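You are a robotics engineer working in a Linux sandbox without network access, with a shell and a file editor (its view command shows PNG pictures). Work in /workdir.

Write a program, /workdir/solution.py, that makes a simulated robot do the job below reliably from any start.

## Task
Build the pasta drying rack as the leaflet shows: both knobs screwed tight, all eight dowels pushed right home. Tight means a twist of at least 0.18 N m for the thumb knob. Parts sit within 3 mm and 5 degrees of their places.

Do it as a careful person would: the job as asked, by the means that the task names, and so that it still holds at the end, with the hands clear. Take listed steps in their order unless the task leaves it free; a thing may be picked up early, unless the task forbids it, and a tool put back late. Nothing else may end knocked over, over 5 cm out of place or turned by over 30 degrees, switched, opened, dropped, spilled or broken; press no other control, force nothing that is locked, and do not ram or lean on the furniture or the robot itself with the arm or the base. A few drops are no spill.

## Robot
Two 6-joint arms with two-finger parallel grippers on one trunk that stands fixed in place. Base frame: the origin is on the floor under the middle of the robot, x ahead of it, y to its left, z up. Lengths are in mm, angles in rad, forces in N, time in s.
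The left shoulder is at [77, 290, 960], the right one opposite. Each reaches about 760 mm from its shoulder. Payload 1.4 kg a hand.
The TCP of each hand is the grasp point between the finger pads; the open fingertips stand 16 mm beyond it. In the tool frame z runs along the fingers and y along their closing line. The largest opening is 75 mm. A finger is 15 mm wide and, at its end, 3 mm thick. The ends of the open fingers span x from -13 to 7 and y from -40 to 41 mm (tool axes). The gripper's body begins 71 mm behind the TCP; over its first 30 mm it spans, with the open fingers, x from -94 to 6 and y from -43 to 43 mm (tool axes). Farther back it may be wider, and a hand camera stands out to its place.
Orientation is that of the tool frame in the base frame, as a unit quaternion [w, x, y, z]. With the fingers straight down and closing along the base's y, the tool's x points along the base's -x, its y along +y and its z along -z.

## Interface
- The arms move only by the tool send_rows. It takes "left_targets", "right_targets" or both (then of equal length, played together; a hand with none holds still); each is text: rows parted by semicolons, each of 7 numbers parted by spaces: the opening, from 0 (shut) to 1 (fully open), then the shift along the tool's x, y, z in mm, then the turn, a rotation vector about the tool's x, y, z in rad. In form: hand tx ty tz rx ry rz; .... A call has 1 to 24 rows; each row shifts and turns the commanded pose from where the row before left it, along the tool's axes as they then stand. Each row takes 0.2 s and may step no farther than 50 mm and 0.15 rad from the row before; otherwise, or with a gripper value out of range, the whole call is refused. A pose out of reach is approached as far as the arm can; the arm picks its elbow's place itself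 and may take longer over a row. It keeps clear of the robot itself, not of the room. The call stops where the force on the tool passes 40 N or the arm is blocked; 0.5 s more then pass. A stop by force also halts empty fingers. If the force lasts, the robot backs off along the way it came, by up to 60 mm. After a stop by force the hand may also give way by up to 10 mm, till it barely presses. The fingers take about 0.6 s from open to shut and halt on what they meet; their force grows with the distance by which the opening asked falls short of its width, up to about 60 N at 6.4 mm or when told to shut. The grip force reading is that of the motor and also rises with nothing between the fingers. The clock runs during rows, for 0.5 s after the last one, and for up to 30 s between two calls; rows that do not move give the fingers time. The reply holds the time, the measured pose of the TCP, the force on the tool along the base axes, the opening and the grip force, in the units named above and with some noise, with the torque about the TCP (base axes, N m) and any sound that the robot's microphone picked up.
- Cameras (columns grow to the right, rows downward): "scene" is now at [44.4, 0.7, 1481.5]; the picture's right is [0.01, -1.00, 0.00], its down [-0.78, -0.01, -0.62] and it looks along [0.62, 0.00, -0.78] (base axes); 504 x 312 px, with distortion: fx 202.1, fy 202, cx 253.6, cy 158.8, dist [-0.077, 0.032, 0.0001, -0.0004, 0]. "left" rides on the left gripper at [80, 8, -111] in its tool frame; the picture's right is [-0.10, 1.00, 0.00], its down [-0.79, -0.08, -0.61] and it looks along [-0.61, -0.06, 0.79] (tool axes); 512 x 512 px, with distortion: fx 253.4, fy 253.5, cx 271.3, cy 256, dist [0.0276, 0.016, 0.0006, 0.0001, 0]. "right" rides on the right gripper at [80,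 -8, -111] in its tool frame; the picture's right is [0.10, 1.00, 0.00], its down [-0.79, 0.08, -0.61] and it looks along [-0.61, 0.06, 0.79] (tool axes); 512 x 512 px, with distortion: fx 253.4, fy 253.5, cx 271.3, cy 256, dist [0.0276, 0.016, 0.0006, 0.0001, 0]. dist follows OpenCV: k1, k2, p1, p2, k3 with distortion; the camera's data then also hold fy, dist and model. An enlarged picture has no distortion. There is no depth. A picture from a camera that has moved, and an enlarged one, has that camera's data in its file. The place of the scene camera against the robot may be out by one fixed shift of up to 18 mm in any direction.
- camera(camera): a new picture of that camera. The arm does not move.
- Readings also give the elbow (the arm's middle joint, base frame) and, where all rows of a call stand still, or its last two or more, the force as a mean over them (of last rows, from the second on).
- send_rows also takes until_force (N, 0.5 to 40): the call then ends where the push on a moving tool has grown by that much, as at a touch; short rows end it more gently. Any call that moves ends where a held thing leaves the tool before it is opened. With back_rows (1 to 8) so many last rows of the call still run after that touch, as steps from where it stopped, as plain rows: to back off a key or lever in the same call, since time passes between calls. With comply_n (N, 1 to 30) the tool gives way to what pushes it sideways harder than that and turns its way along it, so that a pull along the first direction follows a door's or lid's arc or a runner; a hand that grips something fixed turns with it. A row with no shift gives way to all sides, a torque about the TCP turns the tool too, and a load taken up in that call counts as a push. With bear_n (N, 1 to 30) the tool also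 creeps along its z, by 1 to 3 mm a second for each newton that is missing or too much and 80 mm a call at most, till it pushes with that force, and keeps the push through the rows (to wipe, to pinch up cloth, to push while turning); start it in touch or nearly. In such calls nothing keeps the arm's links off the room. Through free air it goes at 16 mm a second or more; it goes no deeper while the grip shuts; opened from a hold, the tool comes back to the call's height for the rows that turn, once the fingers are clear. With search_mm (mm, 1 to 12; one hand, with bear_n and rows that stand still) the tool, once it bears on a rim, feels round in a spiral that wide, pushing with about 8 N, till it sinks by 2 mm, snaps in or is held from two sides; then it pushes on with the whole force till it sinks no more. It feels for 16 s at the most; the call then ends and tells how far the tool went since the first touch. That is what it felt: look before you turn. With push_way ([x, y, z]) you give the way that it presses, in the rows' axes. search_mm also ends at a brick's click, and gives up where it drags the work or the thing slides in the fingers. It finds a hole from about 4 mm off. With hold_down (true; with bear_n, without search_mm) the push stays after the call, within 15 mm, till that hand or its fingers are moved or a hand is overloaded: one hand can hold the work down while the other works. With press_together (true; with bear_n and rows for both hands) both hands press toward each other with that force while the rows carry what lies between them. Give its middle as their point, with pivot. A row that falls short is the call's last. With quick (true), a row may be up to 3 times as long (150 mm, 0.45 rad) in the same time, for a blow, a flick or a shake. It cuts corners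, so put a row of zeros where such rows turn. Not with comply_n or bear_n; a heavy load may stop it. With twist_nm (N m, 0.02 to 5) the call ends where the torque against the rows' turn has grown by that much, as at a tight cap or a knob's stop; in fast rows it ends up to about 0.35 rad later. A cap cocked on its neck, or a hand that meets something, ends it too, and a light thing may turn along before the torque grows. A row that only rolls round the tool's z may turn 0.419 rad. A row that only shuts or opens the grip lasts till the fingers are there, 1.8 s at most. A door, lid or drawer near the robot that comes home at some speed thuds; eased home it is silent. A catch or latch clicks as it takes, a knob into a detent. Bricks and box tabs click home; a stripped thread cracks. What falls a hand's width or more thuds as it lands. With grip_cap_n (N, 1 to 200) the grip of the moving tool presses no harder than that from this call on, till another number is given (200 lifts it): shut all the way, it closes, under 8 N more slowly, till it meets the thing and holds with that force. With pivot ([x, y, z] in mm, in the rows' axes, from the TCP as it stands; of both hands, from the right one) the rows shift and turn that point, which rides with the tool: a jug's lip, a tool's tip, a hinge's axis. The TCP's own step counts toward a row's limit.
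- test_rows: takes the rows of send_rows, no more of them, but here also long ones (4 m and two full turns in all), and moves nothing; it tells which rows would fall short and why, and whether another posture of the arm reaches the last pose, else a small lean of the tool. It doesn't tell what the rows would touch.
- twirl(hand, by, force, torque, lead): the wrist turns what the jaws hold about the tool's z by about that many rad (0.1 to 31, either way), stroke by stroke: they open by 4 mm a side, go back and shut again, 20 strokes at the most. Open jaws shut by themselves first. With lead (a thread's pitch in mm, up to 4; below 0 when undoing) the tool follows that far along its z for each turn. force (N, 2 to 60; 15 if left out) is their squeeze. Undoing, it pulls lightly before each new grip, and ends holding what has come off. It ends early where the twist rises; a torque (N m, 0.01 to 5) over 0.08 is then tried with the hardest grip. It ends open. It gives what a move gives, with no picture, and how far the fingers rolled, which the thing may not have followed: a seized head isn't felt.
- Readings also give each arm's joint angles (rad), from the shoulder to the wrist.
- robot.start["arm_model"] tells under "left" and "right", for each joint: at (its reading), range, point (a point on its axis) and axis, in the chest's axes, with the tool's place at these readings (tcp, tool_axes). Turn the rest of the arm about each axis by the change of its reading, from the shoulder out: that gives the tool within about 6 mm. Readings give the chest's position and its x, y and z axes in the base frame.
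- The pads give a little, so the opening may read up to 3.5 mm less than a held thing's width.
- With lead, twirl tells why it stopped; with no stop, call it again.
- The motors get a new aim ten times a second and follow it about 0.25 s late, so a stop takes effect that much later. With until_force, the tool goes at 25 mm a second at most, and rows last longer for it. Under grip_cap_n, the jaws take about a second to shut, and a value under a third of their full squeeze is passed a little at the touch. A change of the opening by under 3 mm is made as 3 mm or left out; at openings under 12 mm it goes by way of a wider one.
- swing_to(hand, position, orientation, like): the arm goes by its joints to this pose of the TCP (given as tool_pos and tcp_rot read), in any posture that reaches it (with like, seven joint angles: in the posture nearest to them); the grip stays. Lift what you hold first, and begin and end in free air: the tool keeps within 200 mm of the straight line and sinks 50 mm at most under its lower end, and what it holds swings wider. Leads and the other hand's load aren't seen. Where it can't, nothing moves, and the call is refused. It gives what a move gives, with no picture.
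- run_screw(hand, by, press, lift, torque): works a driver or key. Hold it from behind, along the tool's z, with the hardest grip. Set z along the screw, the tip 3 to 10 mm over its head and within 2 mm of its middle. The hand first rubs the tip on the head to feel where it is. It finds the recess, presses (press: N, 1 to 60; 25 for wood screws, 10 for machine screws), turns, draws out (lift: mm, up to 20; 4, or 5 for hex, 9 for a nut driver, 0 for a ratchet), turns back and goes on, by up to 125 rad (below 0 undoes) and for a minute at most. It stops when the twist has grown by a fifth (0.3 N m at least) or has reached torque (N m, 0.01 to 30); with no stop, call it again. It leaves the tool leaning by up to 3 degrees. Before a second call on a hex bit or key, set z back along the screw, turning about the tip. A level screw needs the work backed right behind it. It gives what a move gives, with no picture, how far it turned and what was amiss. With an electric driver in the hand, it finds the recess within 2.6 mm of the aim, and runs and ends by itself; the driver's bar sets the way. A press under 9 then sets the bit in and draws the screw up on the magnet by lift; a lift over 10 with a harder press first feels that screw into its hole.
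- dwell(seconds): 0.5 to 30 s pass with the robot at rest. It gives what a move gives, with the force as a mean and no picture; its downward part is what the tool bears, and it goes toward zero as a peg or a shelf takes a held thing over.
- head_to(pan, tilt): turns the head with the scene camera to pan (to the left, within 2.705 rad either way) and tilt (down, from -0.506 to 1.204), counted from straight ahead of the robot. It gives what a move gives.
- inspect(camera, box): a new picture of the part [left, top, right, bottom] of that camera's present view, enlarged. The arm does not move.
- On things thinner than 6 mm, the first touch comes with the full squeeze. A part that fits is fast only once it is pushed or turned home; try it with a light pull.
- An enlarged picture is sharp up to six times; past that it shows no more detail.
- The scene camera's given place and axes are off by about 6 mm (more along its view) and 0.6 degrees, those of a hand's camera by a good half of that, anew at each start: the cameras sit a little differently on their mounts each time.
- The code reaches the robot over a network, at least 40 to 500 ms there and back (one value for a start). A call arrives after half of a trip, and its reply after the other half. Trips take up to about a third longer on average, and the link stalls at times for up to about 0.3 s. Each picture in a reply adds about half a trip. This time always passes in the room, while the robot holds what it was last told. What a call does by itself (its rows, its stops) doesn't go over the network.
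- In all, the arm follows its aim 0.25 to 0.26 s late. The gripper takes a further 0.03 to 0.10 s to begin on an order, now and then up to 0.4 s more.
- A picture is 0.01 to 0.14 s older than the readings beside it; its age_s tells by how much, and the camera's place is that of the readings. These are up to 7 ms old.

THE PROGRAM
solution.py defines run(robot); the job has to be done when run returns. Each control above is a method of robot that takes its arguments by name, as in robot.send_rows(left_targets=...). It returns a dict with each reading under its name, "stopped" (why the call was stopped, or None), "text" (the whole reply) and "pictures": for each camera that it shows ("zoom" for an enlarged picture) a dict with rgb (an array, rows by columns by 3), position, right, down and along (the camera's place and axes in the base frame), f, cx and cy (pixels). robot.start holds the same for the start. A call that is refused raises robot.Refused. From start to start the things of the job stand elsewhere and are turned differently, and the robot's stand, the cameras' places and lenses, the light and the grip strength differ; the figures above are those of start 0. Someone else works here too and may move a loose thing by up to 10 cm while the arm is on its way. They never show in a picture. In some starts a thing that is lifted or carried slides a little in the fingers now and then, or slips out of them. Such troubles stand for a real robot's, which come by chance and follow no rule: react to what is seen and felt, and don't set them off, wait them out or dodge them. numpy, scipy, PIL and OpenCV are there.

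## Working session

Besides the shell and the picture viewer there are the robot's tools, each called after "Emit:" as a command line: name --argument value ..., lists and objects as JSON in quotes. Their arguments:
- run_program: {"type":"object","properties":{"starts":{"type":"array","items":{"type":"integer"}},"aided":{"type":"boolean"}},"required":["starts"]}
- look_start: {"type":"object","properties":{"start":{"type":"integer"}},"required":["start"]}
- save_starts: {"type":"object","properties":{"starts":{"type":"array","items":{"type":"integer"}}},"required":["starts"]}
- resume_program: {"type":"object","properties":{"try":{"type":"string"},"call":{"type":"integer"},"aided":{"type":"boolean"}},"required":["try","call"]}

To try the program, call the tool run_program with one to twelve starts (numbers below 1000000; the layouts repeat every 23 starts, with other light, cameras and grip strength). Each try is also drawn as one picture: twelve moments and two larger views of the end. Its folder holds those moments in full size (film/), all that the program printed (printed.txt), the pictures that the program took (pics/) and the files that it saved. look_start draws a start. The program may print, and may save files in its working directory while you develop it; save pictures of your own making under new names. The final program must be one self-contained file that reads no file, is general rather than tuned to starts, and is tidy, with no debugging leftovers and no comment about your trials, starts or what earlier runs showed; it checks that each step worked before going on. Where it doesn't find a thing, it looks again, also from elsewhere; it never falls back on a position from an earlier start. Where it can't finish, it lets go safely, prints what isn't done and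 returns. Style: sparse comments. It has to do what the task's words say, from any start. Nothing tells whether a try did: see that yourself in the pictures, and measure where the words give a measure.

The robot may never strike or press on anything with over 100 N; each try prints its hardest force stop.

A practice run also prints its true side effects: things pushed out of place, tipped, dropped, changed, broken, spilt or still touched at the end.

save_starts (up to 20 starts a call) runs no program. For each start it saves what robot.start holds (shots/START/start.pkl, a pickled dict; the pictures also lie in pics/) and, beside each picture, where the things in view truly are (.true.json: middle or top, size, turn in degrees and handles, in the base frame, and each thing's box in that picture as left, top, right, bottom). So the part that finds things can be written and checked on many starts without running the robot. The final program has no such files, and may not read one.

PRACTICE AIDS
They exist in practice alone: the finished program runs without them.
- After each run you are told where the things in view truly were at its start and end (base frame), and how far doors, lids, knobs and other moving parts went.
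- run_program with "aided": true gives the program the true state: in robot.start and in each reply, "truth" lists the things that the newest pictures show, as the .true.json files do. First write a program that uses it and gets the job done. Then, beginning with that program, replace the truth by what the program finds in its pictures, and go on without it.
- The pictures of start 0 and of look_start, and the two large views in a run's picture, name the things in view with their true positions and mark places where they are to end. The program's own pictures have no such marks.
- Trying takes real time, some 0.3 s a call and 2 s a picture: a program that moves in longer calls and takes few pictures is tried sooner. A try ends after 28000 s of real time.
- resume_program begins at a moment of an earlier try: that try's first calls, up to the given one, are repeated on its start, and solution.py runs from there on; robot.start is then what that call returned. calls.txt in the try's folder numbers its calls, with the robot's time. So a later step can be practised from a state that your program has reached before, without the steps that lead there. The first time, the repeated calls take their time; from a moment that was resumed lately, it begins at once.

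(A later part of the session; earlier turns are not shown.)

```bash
        return soft((u - 0.17) / 0.04) * soft((u + 0.9 * v - 0.03) / 0.03)
    if colour == "wood":
        return soft((u - v - 0.33) / 0.05) * soft((0.04 - u - 0.9 * v) / 0.03)
    return soft((105 - rgb.max(-1)) / 9) * soft((0.42 - u + v) / 0.05) * soft((0.36 + u - v) / 0.05)


def colour_cast(rgb):
    """The camera's cast, judged from the largest bluish patch, which is the board."""
    smooth = cv2.blur(rgb, (3, 3))
    u, v = hues(smooth)
    mask = (v - u > 0.09) & (smooth[..., 1] > 70) & (smooth.max(-1) < 250)
    count, labels, stats, _ = cv2.connectedComponentsWithStats(mask.astype(np.uint8), connectivity=4)
    if count < 2 or stats[1:, 4].max() < 1500:
        return None
    mask = labels == 1 + stats[1:, 4].argmax()
    mask &= v - u >= np.median((v - u)[mask])
    return np.array([np.median(u[mask]), np.median(v[mask])]) - BOARD_HUE * 1.08


def camera_pose(picture):
    return pose(orthonormal(np.array([picture["right"], picture["down"], picture["along"]]).T), picture["position"])


class View:
    def __init__(self, picture, camera):
        self.rgb = np.ascontiguousarray(picture["rgb"], np.float32)
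        self.size = np.array(self.rgb.shape[1::-1])
        self.f = np.array([picture["f"], picture.get("fy") or picture["f"]], float)
        self.c = np.array([picture["cx"], picture["cy"]], float)
        self.dist = np.zeros(5)
        if picture.get("dist") is not None:
            self.dist[:len(picture["dist"])] = picture["dist"][:5]
        self.camera = camera

    def project(self, P):
        """Pixels and depths of points."""
        p = apply(inv(self.camera.pose()), P)
        z = np.maximum(p[..., 2], 1e-3)
        x, y = np.clip(p[..., 0] / z, -50, 50), np.clip(p[..., 1] / z, -50, 50)
        k1, k2, p1, p2, k3 = self.dist
        r = np.minimum(x * x + y * y, 3)
        g = 1 + r * (k1 + r * (k2 + r * k3))
        xy = np.stack([x * g + 2 * p1 * x * y + p2 * (r + 2 * x * x), y * g + p1 * (r + 2 * y * y) + 2 * p2 * x * y], -1)
        return xy * self.f + self.c, p[..., 2]

    def shows(self, P, border=4):
        uv, depth = self.project(P)
        return (depth > 20) & (uv > border).all(-1) & (uv < self.size - 1 - border).all(-1)

    def on_level(self, uv, z):
        K = np.array([[self.f[0], 0, self.c[0]], [0, self.f[1], self.c[1]], [0, 0, 1]])
        xy = cv2.undistortPoints(np.asarray(uv, float).reshape(-1, 1, 2), K, self.dist).reshape(-1, 2)
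        C = self.camera.pose()
        rays = np.c_[xy, np.ones(len(xy))] @ C[:3, :3].T
        return C[:3, 3] + rays * ((z - C[2, 3]) / rays[:, 2])[:, None]

    def sample(self, uv):
        uv = np.clip(uv, -10, 5000).astype(np.float32)
        return cv2.remap(self.rgb, uv[..., 0], uv[..., 1], cv2.INTER_LINEAR, borderMode=cv2.BORDER_REPLICATE)

    def profiles(self, uv, normal, reach, colour):
        """Edge strength along each normal from -reach to reach: raw, and weighed by the colour on the inner side."""
        steps = np.arange(-reach - 3, reach + 4.0)
        tangent = normal[:, ::-1] * [-1, 1]
        rgb = sum(self.sample((uv + k * tangent)[:, None] + steps[:, None] * normal[:, None]) for k in (-2, -1, 0, 1, 2)) / 5
        rise = np.linalg.norm(rgb[:, 4:-2] - rgb[:, 2:-4], axis=2) / 2
        strength = np.maximum(rise - 1.2, 0) / (rgb[:, 3:-3].mean(2) + 25)
        strength = strength / (strength + 0.045)
        inner = rgb[:, 1:-5] if colour != "dark" else rgb[:, :-6]
        suits = likeness(inner, colour, self.camera.cast)
        if colour != "blue":
            suits = np.maximum(suits, 0.6 * soft((45 - inner.max(-1)) / 6))
        if colour in ("red", "wood"):
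            u, v = hues(inner, self.camera.cast)
            suits = np.maximum(suits, 0.5 * soft((u - v - 0.2) / 0.05))
        return rise, strength * (0.3 + 0.7 * suits)
E
cat > d_model.py <<'E'
from c_picture import *

JOINTS = [0, 1, 3, 4, 5, 6]
FULL_OPEN = 75.0


class Filter:
    """One Kalman filter for the errors of arms, cameras and parts together."""

    def __init__(self):
        self.P, self.owners, self.version = np.zeros((0, 0)), [], 0

    def add(self, owner, sigmas):
        n, m = len(self.P), len(sigmas)
        self.P = np.pad(self.P, (0, m))
        self.P[n:, n:] = np.diag(np.square(sigmas))
        self.owners.append(owner)
        return slice(n, n + m)

    def correct(self, delta):
        for owner in self.owners:
            owner.correct(delta[owner.index])
        self.version += 1

    def snapshot(self):
        return [owner.value.copy() for owner in self.owners]

    def restore(self, values):
        for owner, value in zip(self.owners, values):
            owner.value = value.copy()
        self.version += 1

    def root(self):
        scale = np.sqrt(np.diag(self.P) + 1e-14)
        w, V = np.linalg.eigh(self.P / np.outer(scale, scale))
        return scale[:, None] * V * np.sqrt(np.maximum(w, 0))

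    def measure(self, H, residual, sigma):
        H = np.atleast_2d(H)
        gain = self.P @ H.T @ np.linalg.inv(H @ self.P @ H.T + np.eye(len(H)) * sigma ** 2)
        self.correct(gain @ np.atleast_1d(residual))
        self.P -= gain @ H @ self.P
        self.P = (self.P + self.P.T) / 2


def spread(shifts, degrees):
    return np.r_[np.broadcast_to(shifts, 3), np.broadcast_to(degrees, 3) * DEG]


class Body:
    """A rigid thing whose pose is held relative to what carries it."""

    def __init__(self, filt, parent, local, sigmas, shape=None, name=""):
        self.filter, self.parent, self.value, self.shape, self.name = filt, parent, local.copy(), shape, name
        self.index = filt.add(self, sigmas)
        self.cast = np.zeros(2)
        self.known = True

    def correct(self, d):
        self.value = self.value @ pose(rot(d[3:]), d[:3])

    def pose(self):
        return self.value if self.parent is None else self.parent.pose() @ self.value

    def point(self, *p):
        return apply(self.pose(), p or (0, 0, 0))

    def jacobian(self):
        J = np.zeros((6, len(self.filter.P))) if self.parent is None else self.parent.jacobian()
        J[:, self.index] += adjoint(self.pose())
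        return J

    def carried_by(self, other):
        return self is other or (isinstance(self.parent, Body) and self.parent.carried_by(other)) or self.parent is other

    def attach(self, parent):
        X, P = self.pose(), self.filter.P
        rows = adjoint(inv(X)) @ (self.jacobian() - parent.jacobian())
        P[self.index, :] = rows @ P
        P[:, self.index] = P @ rows.T
        self.parent, self.value = parent, inv(parent.pose()) @ X

    def place(self, parent, local, sigmas):
        """Forgets what was known of its pose."""
        P = self.filter.P
        P[self.index, :] = P[:, self.index] = 0
        P[self.index, self.index] = np.diag(np.square(sigmas))
        self.parent, self.value, self.known = parent, local.copy(), True

    def loosen(self, sigmas, frame=None):
        """Admits that it may have moved; sigmas count in its own axes or in those of a pose in the base frame."""
        A = np.eye(6) if frame is None else adjoint(inv(self.pose()) @ frame)
        self.filter.P[self.index, self.index] += A @ np.diag(np.square(sigmas)) @ A.T

    def pin(self, point, way, level, sigma):
        """Tells the filter where one of its points lies along a direction of what carries it."""
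        for _ in range(1):
            local_way = self.value[:3, :3].T @ way
            H = np.zeros(len(self.filter.P))
            H[self.index] = np.r_[local_way, np.cross(point, local_way)]
            self.filter.measure(H, level - apply(self.value, point) @ way, sigma)

    def doubt(self, other, point):
        """Standard deviation of one of its points relative to another body, along the base axes."""
        J = self.jacobian() - other.jacobian()
        H = J[:3] - skew(self.point(*point)) @ J[3:]
        return np.sqrt(np.maximum(np.diag(H @ self.filter.P @ H.T), 0))


FINGER = [
    [(6, 0, 16), (-7, 0, 16), (6, 2.5, 16), (-7, 2.5, 16), (6, 0, -7), (-29, 0, -7), (6, 7.5, -7), (-24, 7.5, -7)],
    [(6, 0, -7), (-29, 0, -7), (6, 7.5, -7), (-24, 7.5, -7), (7, 0, -52), (-62, 0, -52), (7, 23.5, -52), (-55, 23.5, -52)],
    corners((-94, 0, -68), (8, 23.5, -48)),
]
FINGER_BALLS = np.array([
    (3.5, 1.4, 13.5, 2.4), (-4.5, 1.4, 13.5, 2.4), (3, 2, 7, 3), (-3, 2, 7, 3), (-11, 2, 7, 3), (2, 3, -1, 3.8), (-8, 3, -1, 3.8),
    (-18, 3, -1, 3.8), (1, 4.5, -10, 5), (-12, 4.5, -10, 5), (-25, 4.5, -10, 5), (-1, 7, -22, 7.5), (-16, 7, -22, 7.5),
    (-31, 7, -22, 7.5), (-3, 10, -38, 10.5), (-24, 10, -38, 10.5), (-45, 10, -38, 10.5), (-5, 12, -56, 13),
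    (-30, 12, -56, 13), (-56, 12, -56, 13), (-82, 12, -58, 13)])
PALM = ((-94, -46, -101), (9, 46, -58))
HAND_BALLS = np.array(
    [(x, y, z, 15) for x in (-80, -56, -30, -6) for y in (-31, -10, 10, 31) for z in (-73, -88)]
    + [(-44, 0, z, 33) for z in (-115, -140, -166)] + [(x, 0, -119, 8) for x in (0, 15, 30, 45, 60)] + [(86, 0, -119, 22)], float)
MASSES = (1.4, 1.0, 0.45, 0.4, 0.75)


class Arm:
    """Kinematics of one arm, with its joint offsets, sag, base play and a little unexplained wander."""
    WANDER = np.array([0.07, 0.05, 0.05, 0.09, 0.14, 0.2]) * DEG

    def __init__(self, filt, start, side):
        self.filter, self.side, self.sign = filt, side, 1 if side == "right" else -1
        model = start["arm_model"][side]
        chest = pose(orthonormal(np.array(start["chest axes"]).T), start["chest position"])
        self.at, self.range = np.array(model["at"])[JOINTS], np.array(model["range"])[JOINTS]
        self.points = apply(chest, np.array(model["point"])[JOINTS])
        self.axes = unit(np.array(model["axis"])[JOINTS] @ chest[:3, :3].T)
        self.tool = chest @ pose(orthonormal(np.array(model["tool_axes"]).T), model["tcp"])
        self.measure_links()
        self.value = np.r_[np.zeros(6), 0.07 * DEG, 0.3 * DEG, 0.12 * DEG, np.zeros(6)]
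        self.index = filt.add(self, np.r_[np.array([0.8, 1.5, 1.5, 2, 2, 2, 0.05, 0.4, 0.08]) * DEG, self.WANDER])
        self.q, self.slack, self.width, self.read_pose, self.cached = self.at.copy(), 0.0, FULL_OPEN, self.tool, None
        self.read(start)
        mount = inv(self.tool) @ camera_pose(start["pictures"][side])
        self.camera = Body(filt, self, mount, spread(2.2, 0.25), name=side)
        self.finger_solids = [(s, planes_of(np.array(piece, float) * [1, s, 1])) for piece in FINGER for s in (-1, 1)]

    def frames(self, Q):
        """Displacement of each link from its place at the start, for rows of joint angles."""
        Q = np.atleast_2d(Q) - self.at
        G, out = np.eye(4), np.empty((len(Q), 6, 4, 4))
        for j in range(6):
            K, t = skew(self.axes[j]), Q[:, j, None, None]
            step = np.zeros((len(Q), 4, 4))
            step[:, :3, :3] = np.eye(3) + np.sin(t) * K + (1 - np.cos(t)) * (K @ K)
            step[:, :3, 3], step[:, 3, 3] = self.points[j] - step[:, :3, :3] @ self.points[j], 1
            out[:, j] = G = G @ step
        return out

    def fk(self, q):
        return self.frames(q)[0, 5] @ self.tool

    def joints(self, q):
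        G = self.frames(q)[0]
        return np.einsum("jab,jb->ja", G[:, :3, :3], self.points) + G[:, :3, 3], np.einsum("jab,jb->ja", G[:, :3, :3], self.axes)

    def measure_links(self):
        zero = np.array([0, 0, np.pi / 2, 0, np.pi / 2, 0])
        P, A = self.joints(zero)
        X, G = self.fk(zero), self.frames(zero)[0]
        self.base = flat(P[0] * [1, 1, 0], np.arctan2(-A[1][0], A[1][1]))
        wrist = P[5] + A[5] * ((P[4] - P[5]) @ A[5])
        self.wrist_in_tool, self.zero_axes = apply(inv(X), wrist), self.base[:3, :3].T @ X[:3, :3]
        self.shoulder, elbow, bend, tip = apply(inv(self.base), [P[1], P[2], P[3], wrist])[:, ::2]
        self.links = [np.linalg.norm(elbow - self.shoulder), np.linalg.norm(bend - elbow), np.linalg.norm(tip - bend)]
        self.crank = np.arctan2(*(bend - elbow)[::-1])
        runs = [(1, P[1], P[2], 48, 6), (2, P[2] + EZ * 45, P[3], 44, 6), (3, P[3], P[4], 38, 2)]
        self.link_balls = [(j, apply(inv(G[j]), np.linspace(a, b, n)), r) for j, a, b, r, n in runs]
        self.link_solids = [(1, inv(G[1]), box_planes(P[1] - 48, P[2] + 48)), (2, inv(G[2]), box_planes(P[2] - 45, P[3] + 42)),
                            (3, inv(G[3]), box_planes(P[3] - 36, P[4] + 36))]

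    def ik(self, X):
        """Joint angles for tool poses (elbow up), and the least margin to a limit in rad; below 0 if out of reach."""
        X = inv(self.base) @ np.asarray(X)
        R = X[..., :3, :3]
        W = R @ self.wrist_in_tool + X[..., :3, 3]
        yaw = np.arctan2(W[..., 1], W[..., 0])
        M = R @ self.zero_axes.T
        c, s = np.cos(yaw)[..., None], np.sin(yaw)[..., None]
        ahead, across = c * M[..., 0, :] + s * M[..., 1, :], c * M[..., 1, :] - s * M[..., 0, :]
        dip = np.arctan2(-M[..., 2, 0], ahead[..., 0])
        x = np.hypot(W[..., 0], W[..., 1]) - self.links[2] * np.cos(dip) - self.shoulder[0]
        z = W[..., 2] + self.links[2] * np.sin(dip) - self.shoulder[1]
        a, b = self.links[:2]
        cosine = (x * x + z * z - a * a - b * b) / (2 * a * b)
        bend = np.arccos(np.clip(cosine, -1, 1))
        upper = np.arctan2(x, z) - np.arctan2(b * np.sin(bend), a + b * np.cos(bend))
        elbow = bend + self.crank
        Q = np.stack([self.sign * yaw, upper, elbow, dip + np.pi / 2 - upper - elbow,
                      np.pi / 2 - self.sign * np.arcsin(np.clip(across[..., 0], -1, 1)),
                      self.sign * np.arctan2(-across[..., 2], across[..., 1])], -1)
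        room = np.minimum(Q - self.range[:, 0], self.range[:, 1] - Q)
        room[..., 4] -= 0.1
        return Q, np.minimum(room.min(-1), np.where(cosine < 1, (bend - 0.3) / 2, 0.85 - cosine))

    def error_terms(self, q):
        """The joints' errors are this matrix times the arm's parameters."""
        P, A = self.joints(q)
        centres = np.vstack([(P[1:5] + P[2:6]) / 2, apply(self.fk(q), (-30, 0, -100))])
        torque = np.array([sum(-0.00981 * MASSES[k] * A[j] @ np.cross(centres[k] - P[j], EZ) for k in range(max(j - 1, 0), 5))
                           for j in range(6)])
        big = np.arange(6) < 3
        return np.c_[np.eye(6), (torque - [0, 8, 6, 0, 0, 0]) * big, torque * ~big, np.eye(6)[0] * self.slack, np.eye(6)]

    def read(self, reply):
        q = np.array(reply[self.side + "_joint angles"])[JOINTS]
        self.slack = np.clip(self.slack - (q[0] - self.q[0]) / (0.2 * DEG) * (abs(q[0] - self.q[0]) > 0.0015), -1, 1)
        moved = np.abs(q - self.q).max()
        if moved > 0.0025:
            self.wander(np.exp(-0.02 - moved / 0.25))
        self.q, self.width = q, reply[self.side + "_grip_width"]
        self.read_pose = pose(from_quaternion(reply[self.side + "_tcp_rot"]), reply[self.side + "_tool_pos"])
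        self.cached = None

    def wander(self, keep, scale=1.0):
        P, part = self.filter.P, slice(self.index.stop - 6, self.index.stop)
        P[part, :] *= keep
        P[:, part] *= keep
        P[part, part] += np.diag((self.WANDER * scale) ** 2 * (1 - keep ** 2))
        self.value[-6:] *= keep
        self.cached = None

    def correct(self, d):
        self.value = self.value + d

    def state(self):
        if self.cached is None:
            self.cached = {"terms": self.error_terms(self.q), "rest": inv(self.fk(self.q)) @ self.read_pose, "version": None}
        if self.cached["version"] != self.filter.version:
            q = self.q + self.cached["terms"] @ self.value
            self.cached.update(version=self.filter.version, q=q, pose=self.fk(q) @ self.cached["rest"], joints=self.joints(q))
        return self.cached

    def pose(self):
        return self.state()["pose"]

    def true_q(self):
        return self.state()["q"]

    def jacobian(self):
        P, A = self.state()["joints"]
        J = np.zeros((6, len(self.filter.P)))
        J[:, self.index] = np.vstack([np.cross(P, A).T, A.T]) @ self.state()["terms"]
        return J

    def solids(self):
        """Convex pieces as (pose, planes, doubt in mm)."""
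        X, G = self.pose(), self.frames(self.true_q())[0]
        found = [(X @ shift(0, s * self.width / 2, 0), planes, 1.5) for s, planes in self.finger_solids]
        found += [(X, box_planes(*PALM), 2), (X @ shift(-44, 0, 0), prism(2, -200, -100, 36), 2)]
        return found, [(X, box_planes((-15, -20, -140), (104, 20, -100)), 2)] + [
            (G[j] @ rest, planes, 3) for j, rest, planes in self.link_solids]

    def balls(self, Q, width, load=None):
        """Centres (postures, balls, 3) and radii of balls that cover the arm, the hand and its load."""
        G = self.frames(Q)
        fingers = FINGER_BALLS + [0, width / 2, 0, 0]
        hand = np.vstack([HAND_BALLS, fingers, fingers * [1, -1, 1, 1]] + ([] if load is None else [load]))
        groups = self.link_balls + [(5, apply(self.tool, hand[:, :3]), hand[:, 3])]
        centres = [points @ G[:, j, :3, :3].transpose(0, 2, 1) + G[:, j, None, :3, 3] for j, points, _ in groups]
        return np.concatenate(centres, 1), np.concatenate([np.broadcast_to(r, len(points)) for _, points, r in groups])
E
cat > e_fit.py <<'E'
from d_model import *

SAMPLE_PX = 7.0


class World:
    """What is known of the robot and the parts, and how pictures improve it."""

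    def __init__(self, start):
        self.filter = Filter()
        self.arms = {side: Arm(self.filter, start, side) for side in ("left", "right")}
        self.head = None
        self.bodies = []
        self.rng = np.random.default_rng(0)

    def add(self, name, shape, parent, local, sigmas):
        self.bodies.append(Body(self.filter, parent, local, sigmas, shape, name))
        return self.bodies[-1]

    def read(self, reply):
        for arm in self.arms.values():
            arm.read(reply)

    def occluders(self, camera):
        found = [(b.pose(), planes, -0.25, b) for b in self.bodies if b.known for planes in b.shape.solids]
        for arm in self.arms.values():
            hand, rest = arm.solids()
            own = arm.camera is camera
            found += [(X, planes, doubt if own else doubt + 2, None) for X, planes, doubt in hand + ([] if own else rest)]
        return found

    def hidden(self, camera, P, occluders=None):
        eye, out = camera.point(), np.zeros(len(P), bool)
        for X, planes, grow, _ in occluders or self.occluders(camera):
            back = inv(X)
            out |= behind(apply(back, P), apply(back, eye), planes, grow)
        return out

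    def samples(self, view, bodies):
        """Visible outline samples of the bodies, with their rows in the filter."""
        camera = view.camera
        eye, C, camera_rows = camera.point(), camera.pose(), camera.jacobian()
        parts = []
        for k, body in enumerate(bodies):
            X = body.pose()
            local_eye = apply(inv(X), eye)
            near = max(min(box_distance(local_eye, np.eye(4), lo, hi) for lo, hi in body.shape.boxes), 90)
            edges = Edges(local_eye, SAMPLE_PX * near / view.f[0])
            body.shape.outline(edges)
            if edges.rows:
                rows = np.vstack(edges.rows)
                rows = np.c_[apply(X, rows[:, :3]), rows[:, 3:6] @ X[:3, :3].T, rows[:, 6:9] @ X[:3, :3].T, rows[:, 9:],
                             np.full(len(rows), k), np.full(len(rows), edges.step)]
                parts.append(rows[view.shows(rows[:, :3])])
        rows = np.vstack(parts + [np.zeros((0, 12))])
        rows = rows[~self.hidden(camera, rows[:, :3])]
        P = rows[:, :3]
        uv, depth = view.project(P)
        along = (view.project(P + rows[:, 3:6] * 0.1)[0] - uv) * 10
        normal = unit(along[:, ::-1] * [-1, 1])
        normal *= np.where(((view.project(P + rows[:, 6:9] * 0.1)[0] - uv) * normal).sum(1) > 0, -1, 1)[:, None]
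        slope = np.stack([((view.project(P + e * 0.1)[0] - uv) * normal).sum(1) * 10 for e in np.eye(3)], 1)
        twist_rows, owner = np.c_[slope, np.cross(P, slope)], rows[:, 10].astype(int)
        H = np.zeros((len(P), len(self.filter.P)))
        for k in np.unique(owner):
            H[owner == k] = twist_rows[owner == k] @ (bodies[k].jacobian() - camera_rows)
        sigma = np.hypot(0.3, rows[:, 9] * view.f[0] / depth)
        share = np.minimum(np.linalg.norm(along, axis=1) * rows[:, 11] / SAMPLE_PX, 1)
        return {"uv": uv, "normal": normal, "H": H, "sigma": sigma, "share": share, "owner": owner, "P": P}

    def responses(self, view, bodies, s, reach):
        rise, score = np.zeros((2, len(s["uv"]), 2 * reach + 1), np.float32)
        for k in np.unique(s["owner"]):
            mine = s["owner"] == k
            rise[mine], score[mine] = view.profiles(s["uv"][mine], s["normal"][mine], reach, bodies[k].shape.colour)
        return rise, score

    def search(self, views, bodies, root):
        """A wide search over the likeliest errors; returns the best one in units of the filter's root."""
        sets = [self.samples(view, bodies) for view in views]
        B = np.vstack([s["H"] for s in sets]) @ root
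        if len(B) < 8:
            return np.zeros(len(root))
        share = np.concatenate([s["share"] for s in sets])
        _, size, axes = np.linalg.svd(B * np.sqrt(share / share.sum())[:, None], full_matrices=False)
        axes = axes[:int(np.clip((size > 0.35).sum(), 1, 12))]
        B = B @ axes.T
        typical = np.percentile(np.linalg.norm(B, axis=1), 85)
        if typical < 1.0:
            return np.zeros(len(root))
        reach = int(np.clip(3.2 * typical + 3, 6, 110))
        score = np.vstack([self.responses(view, bodies, s, reach)[1] for view, s in zip(views, sets)])
        score *= (score >= cv2.dilate(score, np.ones((1, 3)))) * share[:, None]
        keep = self.rng.permutation(len(B))[:450]
        B, score, rows = B[keep], score[keep], np.arange(len(keep))
        worth = np.clip(share.sum() / 4, 10, 90) / share[keep].sum()
        best, width = np.zeros((1, len(axes))), 1.3
        for _ in range(9):
            blur = max(typical * width * 0.17, 1.0)
            offsets = np.arange(-int(2.5 * blur), int(2.5 * blur) + 1)
            field = np.zeros_like(score)
            for k in offsets[::max(1, int(blur / 4))]:
                wide = cv2.dilate(score, np.ones((1, max(1, int(blur / 4)) | 1))) if blur >= 8 else score
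                np.maximum(field, np.roll(wide, k, 1) * np.float32(np.exp(-0.5 * (k / blur) ** 2)), out=field)
            field[:, [0, -1]] = 0
            step = self.rng.standard_normal((1200, len(axes))) * width * self.rng.uniform(0.3, 1.2, (1200, 1))
            step *= self.rng.random(step.shape) < 0.7
            tried = np.vstack([best, best[self.rng.integers(len(best), size=1200)] + step])
            at = np.clip(tried @ B.T + reach + 0.5, 0, 2 * reach).astype(int)
            merit = field[rows, at].sum(1) * worth - 0.3 * (tried ** 2).sum(1)
            best, width = tried[np.argsort(-merit)[:12]], max(width * 0.62, 0.7 / typical)
        return best[0] @ axes

    def matches(self, view, bodies, reach):
        """Samples with the offset of the nearest good edge and its strength."""
        s = self.samples(view, bodies)
        rise, score = self.responses(view, bodies, s, reach + 1)
        offsets = np.arange(-reach, reach + 1)
        peak = (rise[:, 1:-1] >= rise[:, :-2]) & (rise[:, 1:-1] > rise[:, 2:])
        merit = peak * score[:, 1:-1] * np.exp(-0.5 * (offsets / np.hypot(0.45 * reach, s["sigma"])[:, None]) ** 2)
        at, rows = merit.argmax(1), np.arange(len(merit))
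        a, b, c = rise[rows, at], rise[rows, at + 1], rise[rows, at + 2]
        s["offset"] = offsets[at] + np.clip(0.5 * (a - c) / np.minimum(a - 2 * b + c, -1e-6), -0.5, 0.5)
        s["strength"] = score[rows, at + 1] * (merit[rows, at] > 0)
        return s

    def solve(self, views, bodies):
        root = self.filter.root()
        total = self.search(views, bodies, root)
        self.filter.correct(root @ total)
        for reach, slack in ((5, 1.5), (4, 0.8), (3, 0.3), (3, 0.0)):
            sets = [self.matches(view, bodies, reach) for view in views]
            s = {key: np.concatenate([one[key] for one in sets]) for key in sets[0]}
            B, step = s["H"] @ root, np.zeros(len(root))
            for _ in range(3):
                miss = (s["offset"] - B @ step) / (s["sigma"] + slack)
                weight = 0.12 * s["share"] * np.clip(s["strength"] / 0.5, 0, 1) ** 2 / s["sigma"] ** 2 / (1 + (miss / 1.8) ** 2) ** 2
                A = np.eye(len(root)) + (B.T * weight) @ B
                step = np.linalg.solve(A, B.T @ (weight * s["offset"]) - total)
            self.filter.correct(root @ step)
            total += step
        good = np.clip((s["strength"] - 0.1) / 0.2, 0, 1) * (np.abs(s["offset"] - B @ step) < 0.8 + 1.3 * s["sigma"])
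        seen = np.bincount(s["owner"], s["share"], len(bodies))
        agree = np.bincount(s["owner"], s["share"] * good, len(bodies)) / np.maximum(seen, 1e-6)
        return root @ np.linalg.solve(A, root.T), dict(zip(bodies, zip(agree, seen))), np.linalg.norm(total)

    def fit(self, views, bodies=None):
        """Fits the model to pictures of one moment. Returns (share of outline found, samples in view) for each body."""
        bodies = [b for b in bodies or self.bodies if b.known and b.shape.colour]
        before, report = self.filter.snapshot(), {}
        while bodies:
            P, verdict, self.surprise = self.solve(views, bodies)
            report.update(verdict)
            doubtful = [b for b in bodies if verdict[b][0] < 0.45 and verdict[b][1] > 3]
            if not doubtful:
                self.filter.P = P
                break
            self.filter.restore(before)
            worst = min(verdict[b][0] for b in doubtful)
            bodies = [b for b in bodies if verdict[b][1] > 0 and not (b in doubtful and verdict[b][0] < worst + 0.15)]
        return report
E
cat > f_find.py <<'E'
from e_fit import *

CELL = 2.0


def patch(xs, ys, z):
    return [(x, y, z) for x in xs for y in ys]


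def slab_pattern(length, width, z, clear=5.0):
    """Points on a flat top, and points round it that should be of another colour."""
    xs, ys = np.linspace(3 - length / 2, length / 2 - 3, 9), np.linspace(3 - width / 2, width / 2 - 3, 3)
    sides = patch(xs, (-width / 2 - clear, width / 2 + clear), z)
    return patch(xs, ys, z), sides + patch((-length / 2 - clear, length / 2 + clear), ys, z) * 2


def disc(radius, z, count=12):
    return [(radius * np.cos(t), radius * np.sin(t), z) for t in np.arange(count) * 2 * np.pi / count]


class Survey:
    """Pictures of the work area laid out as maps seen from above, to be searched for patterns."""

    def __init__(self, world, views, board):
        self.world, self.views, self.frame = world, views, board.pose()
        self.origin = -BOARD[:2] / 2 - [130, 90]
        self.shape = tuple(((BOARD[:2] + [220, 180]) / CELL).astype(int))
        self.maps = {}

    def layer(self, colour, z):
        if (colour, z) not in self.maps:
            grid = np.stack(np.indices(self.shape), -1) * CELL + self.origin
            P = apply(self.frame, np.dstack([grid, np.full(self.shape, z)]))
            total, count = np.zeros((2,) + self.shape, np.float32)
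            for view in self.views:
                shown = view.shows(P, 1) * view.f[0] ** 4
                total += shown * likeness(view.sample(view.project(P)[0]), colour, view.camera.cast)
                count += shown
            self.maps[colour, z] = total / np.maximum(count, 1e-6)
        return self.maps[colour, z]

    def mean(self, colour, points, yaw):
        total = np.zeros(self.shape, np.float32)
        for x, y, z in np.array(points) @ rot(EZ * yaw).T:
            move = np.float32([[1, 0, -round(y / CELL)], [0, 1, -round(x / CELL)]])
            total += cv2.warpAffine(self.layer(colour, round(z)), move, self.shape[::-1], flags=cv2.INTER_NEAREST)
        return total / len(points)

    def search(self, colour, inside, outside, yaws=(0.0,), count=1, apart=25.0, bonus=None):
        """The best places as (score, pose on the board)."""
        scores = np.array([self.mean(colour, inside, yaw) - self.mean(colour, outside, yaw) for yaw in yaws])
        best = scores.max(0) + (0 if bonus is None else bonus)
        grid, found = np.stack(np.indices(self.shape), -1) * CELL + self.origin, []
        for _ in range(count):
            at = np.unravel_index(best.argmax(), self.shape)
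            X = flat(np.r_[grid[at], 0], yaws[scores[:, at[0], at[1]].argmax()])
            found.append((float(best[at]), X))
            span = np.abs(np.array(inside)).max(0)[:2] + apart
            best[(np.abs((grid - grid[at]) @ X[:2, :2]) < span).all(-1)] = -9
        return found


def find_board(view):
    """The board's pose from its blue outline; its known size gives the height."""
    blue = (likeness(cv2.blur(view.rgb, (3, 3)), "blue", view.camera.cast) > 0.5).astype(np.uint8)
    blue = cv2.morphologyEx(blue, cv2.MORPH_OPEN, np.ones((2, 2)))
    count, labels, stats, _ = cv2.connectedComponentsWithStats(blue)
    if count < 2 or stats[1:, 4].max() < 800:
        return None
    eye = view.camera.point()
    level = eye[2] - 700
    clouds = {k: view.on_level(np.argwhere(labels == k)[:, ::-1], level)[:, :2]
              for k in range(1, count) if stats[k, 4] > 0.1 * stats[1:, 4].max()}
    main = clouds[1 + stats[1:, 4].argmax()].mean(0)
    cloud = np.vstack([c for c in clouds.values() if (np.abs(c.mean(0) - main) < BOARD[:2] * [0.5, 0.8]).all()])
    centre, size, angle = cv2.minAreaRect(cloud.astype(np.float32))
    if abs(max(size) / max(min(size), 1) / (BOARD[1] / BOARD[0]) - 1) > 0.12:
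        return None
    place = eye + (np.r_[centre, level] - eye) * BOARD[1] / max(size)
    return flat(place, wrap(angle * DEG + (np.pi / 2 if size[0] > size[1] else 0), np.pi))
E
cd ../dev; cat > dbg.py <<'E'
import sys; sys.path.insert(0,'/workdir/src')
from f_find import *
from mont import montage
np.set_printoptions(precision=2,suppress=True,linewidth=200)
def overlay(w,view,bodies=None):
    bodies=[b for b in bodies or w.bodies if b.known and b.shape.colour]
    s=w.matches(view,bodies,3); im=view.rgb.astype(np.uint8).copy()
    for u,o,st,sg in zip(s['uv'],s['offset'],s['strength'],s['sigma']):
        ok=st>.2 and abs(o)<0.8+1.3*sg
        cv2.circle(im,tuple((u*16).astype(int).tolist()),14,(0,255,0) if ok else (255,0,255),-1,cv2.LINE_AA,4)
    return im
E
python3 - <<'E'
import pickle,time
from dbg import *
for s in range(25):
    d=pickle.load(open(f'../shots/{s}/start.pkl','rb')); w=World(d); p=d['pictures']['scene']
    cam=Body(w.filter,None,camera_pose(p),spread(9,.5)); v=View(p,cam); cam.cast=colour_cast(v.rgb)
    B=find_board(v)
    a=w.arms['left']; Q,m=a.ik(a.fk(a.q+.1)); b=w.arms['right']; Q2,m=b.ik(b.fk(b.q-.1))
    print(s,cam.cast,None if B is None else (B[:3,3],round(heading(B)/DEG,1)),np.abs(Q-a.q-.1).max().round(4),np.abs(Q2-b.q+.1).max().round(4),a.camera.value[:3,3])
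E
```

```text
0 [0.01 0.01] (array([586.31,  27.99, 745.06]), np.float64(0.5)) 0.0002 0.0002 [  80.58    7.56 -111.33]
1 [ 0.04 -0.08] (array([499.2 , 125.42, 742.1 ]), np.float64(0.4)) 0.0003 0.0002 [  79.87    7.31 -111.6 ]
2 [ 0.13 -0.13] (array([487.34,  71.07, 747.03]), np.float64(2.0)) 0.0004 0.0003 [  80.61    8.1  -111.32]
3 [ 0.04 -0.04] (array([447.66,  -2.93, 745.54]), np.float64(-1.0)) 0.0001 0.0002 [  80.63    8.28 -111.55]
4 [ 0.02 -0.05] (array([540.39,  31.03, 741.49]), np.float64(-1.3)) 0.0005 0.0002 [  80.08    8.46 -111.42]
5 [-0.01 -0.01] (array([440.44,   6.5 , 740.79]), np.float64(-1.0)) 0.0002 0.0002 [  80.07    7.56 -111.19]
6 [ 0.06 -0.04] (array([477.25,  98.29, 726.65]), np.float64(-0.7)) 0.0001 0.0003 [  80.1     7.73 -111.36]
7 [ 0.05 -0.03] (array([444.33,  11.94, 755.9 ]), np.float64(0.7)) 0.0001 0.0001 [  80.49    8.43 -111.38]
8 [ 0.01 -0.01] (array([480.03,  81.6 , 750.42]), np.float64(0.9)) 0.0004 0.0001 [  80.33    7.77 -111.06]
9 [ 0.11 -0.11] (array([539.43,  19.73, 749.05]), np.float64(-0.1)) 0.0003 0.0004 [  80.17    7.71 -111.23]
10 [-0.03 -0.02] (array([534.94, -34.23, 743.87]), np.float64(1.2)) 0.0004 0.0001 [  80.76    8.05 -111.62]
11 [-0.01 -0.08] (array([536.36, -47.31, 740.55]), np.float64(-0.7)) 0.0001 0.0001 [  80.36    7.96 -111.2 ]
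12 [-0.01 -0.  ] (array([452.96,   1.92, 740.37]), np.float64(-1.3)) 0.0001 0.0001 [  80.67    7.96 -111.26]
13 [ 0.08 -0.11] (array([425.86,  20.59, 737.99]), np.float64(-2.4)) 0.0003 0.0002 [  79.98    7.9  -111.37]
14 [ 0.05 -0.06] (array([492.25, -38.72, 744.66]), np.float64(-0.1)) 0.0003 0.0004 [  80.39    8.37 -111.44]
15 [ 0.06 -0.02] (array([544.7 , -46.29, 752.58]), np.float64(-2.4)) 0.0001 0.0005 [  80.76    8.26 -111.45]
16 [ 0.04 -0.04] (array([528.82, -33.73, 746.37]), np.float64(0.1)) 0.0001 0.0006 [  80.45    8.04 -111.09]
17 [ 0.01 -0.02] (array([555.16,  81.82, 743.01]), np.float64(-0.6)) 0.0001 0.0002 [  80.52    7.54 -111.41]
18 [ 0.05 -0.07] (array([493.9 , -42.59, 746.57]), np.float64(0.4)) 0.0001 0.0001 [  80.93    8.21 -111.54]Traceback (most recent call last):
  File "<stdin>", line 6, in <module>
  File "/workdir/src/f_find.py", line 65, in find_board
    blue = (likeness(cv2.blur(view.rgb, (3, 3)), "blue", view.camera.cast) > 0.5).astype(np.uint8)
            ~~~~~~~~^^^^^^^^^^^^^^^^^^^^^^^^^^^^^^^^^^^^^^^^^^^^^^^^^^^^^^
  File "/workdir/src/c_picture.py", line 17, in likeness
    u, v = hues(rgb, cast)
           ~~~~^^^^^^^^^^^
  File "/workdir/src/c_picture.py", line 12, in hues
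    return log[..., 0] - log[..., 1] - cast[0], log[..., 2] - log[..., 1] - cast[1]
                                       ~~~~^^^
TypeError: 'NoneType' object is not subscriptable
```

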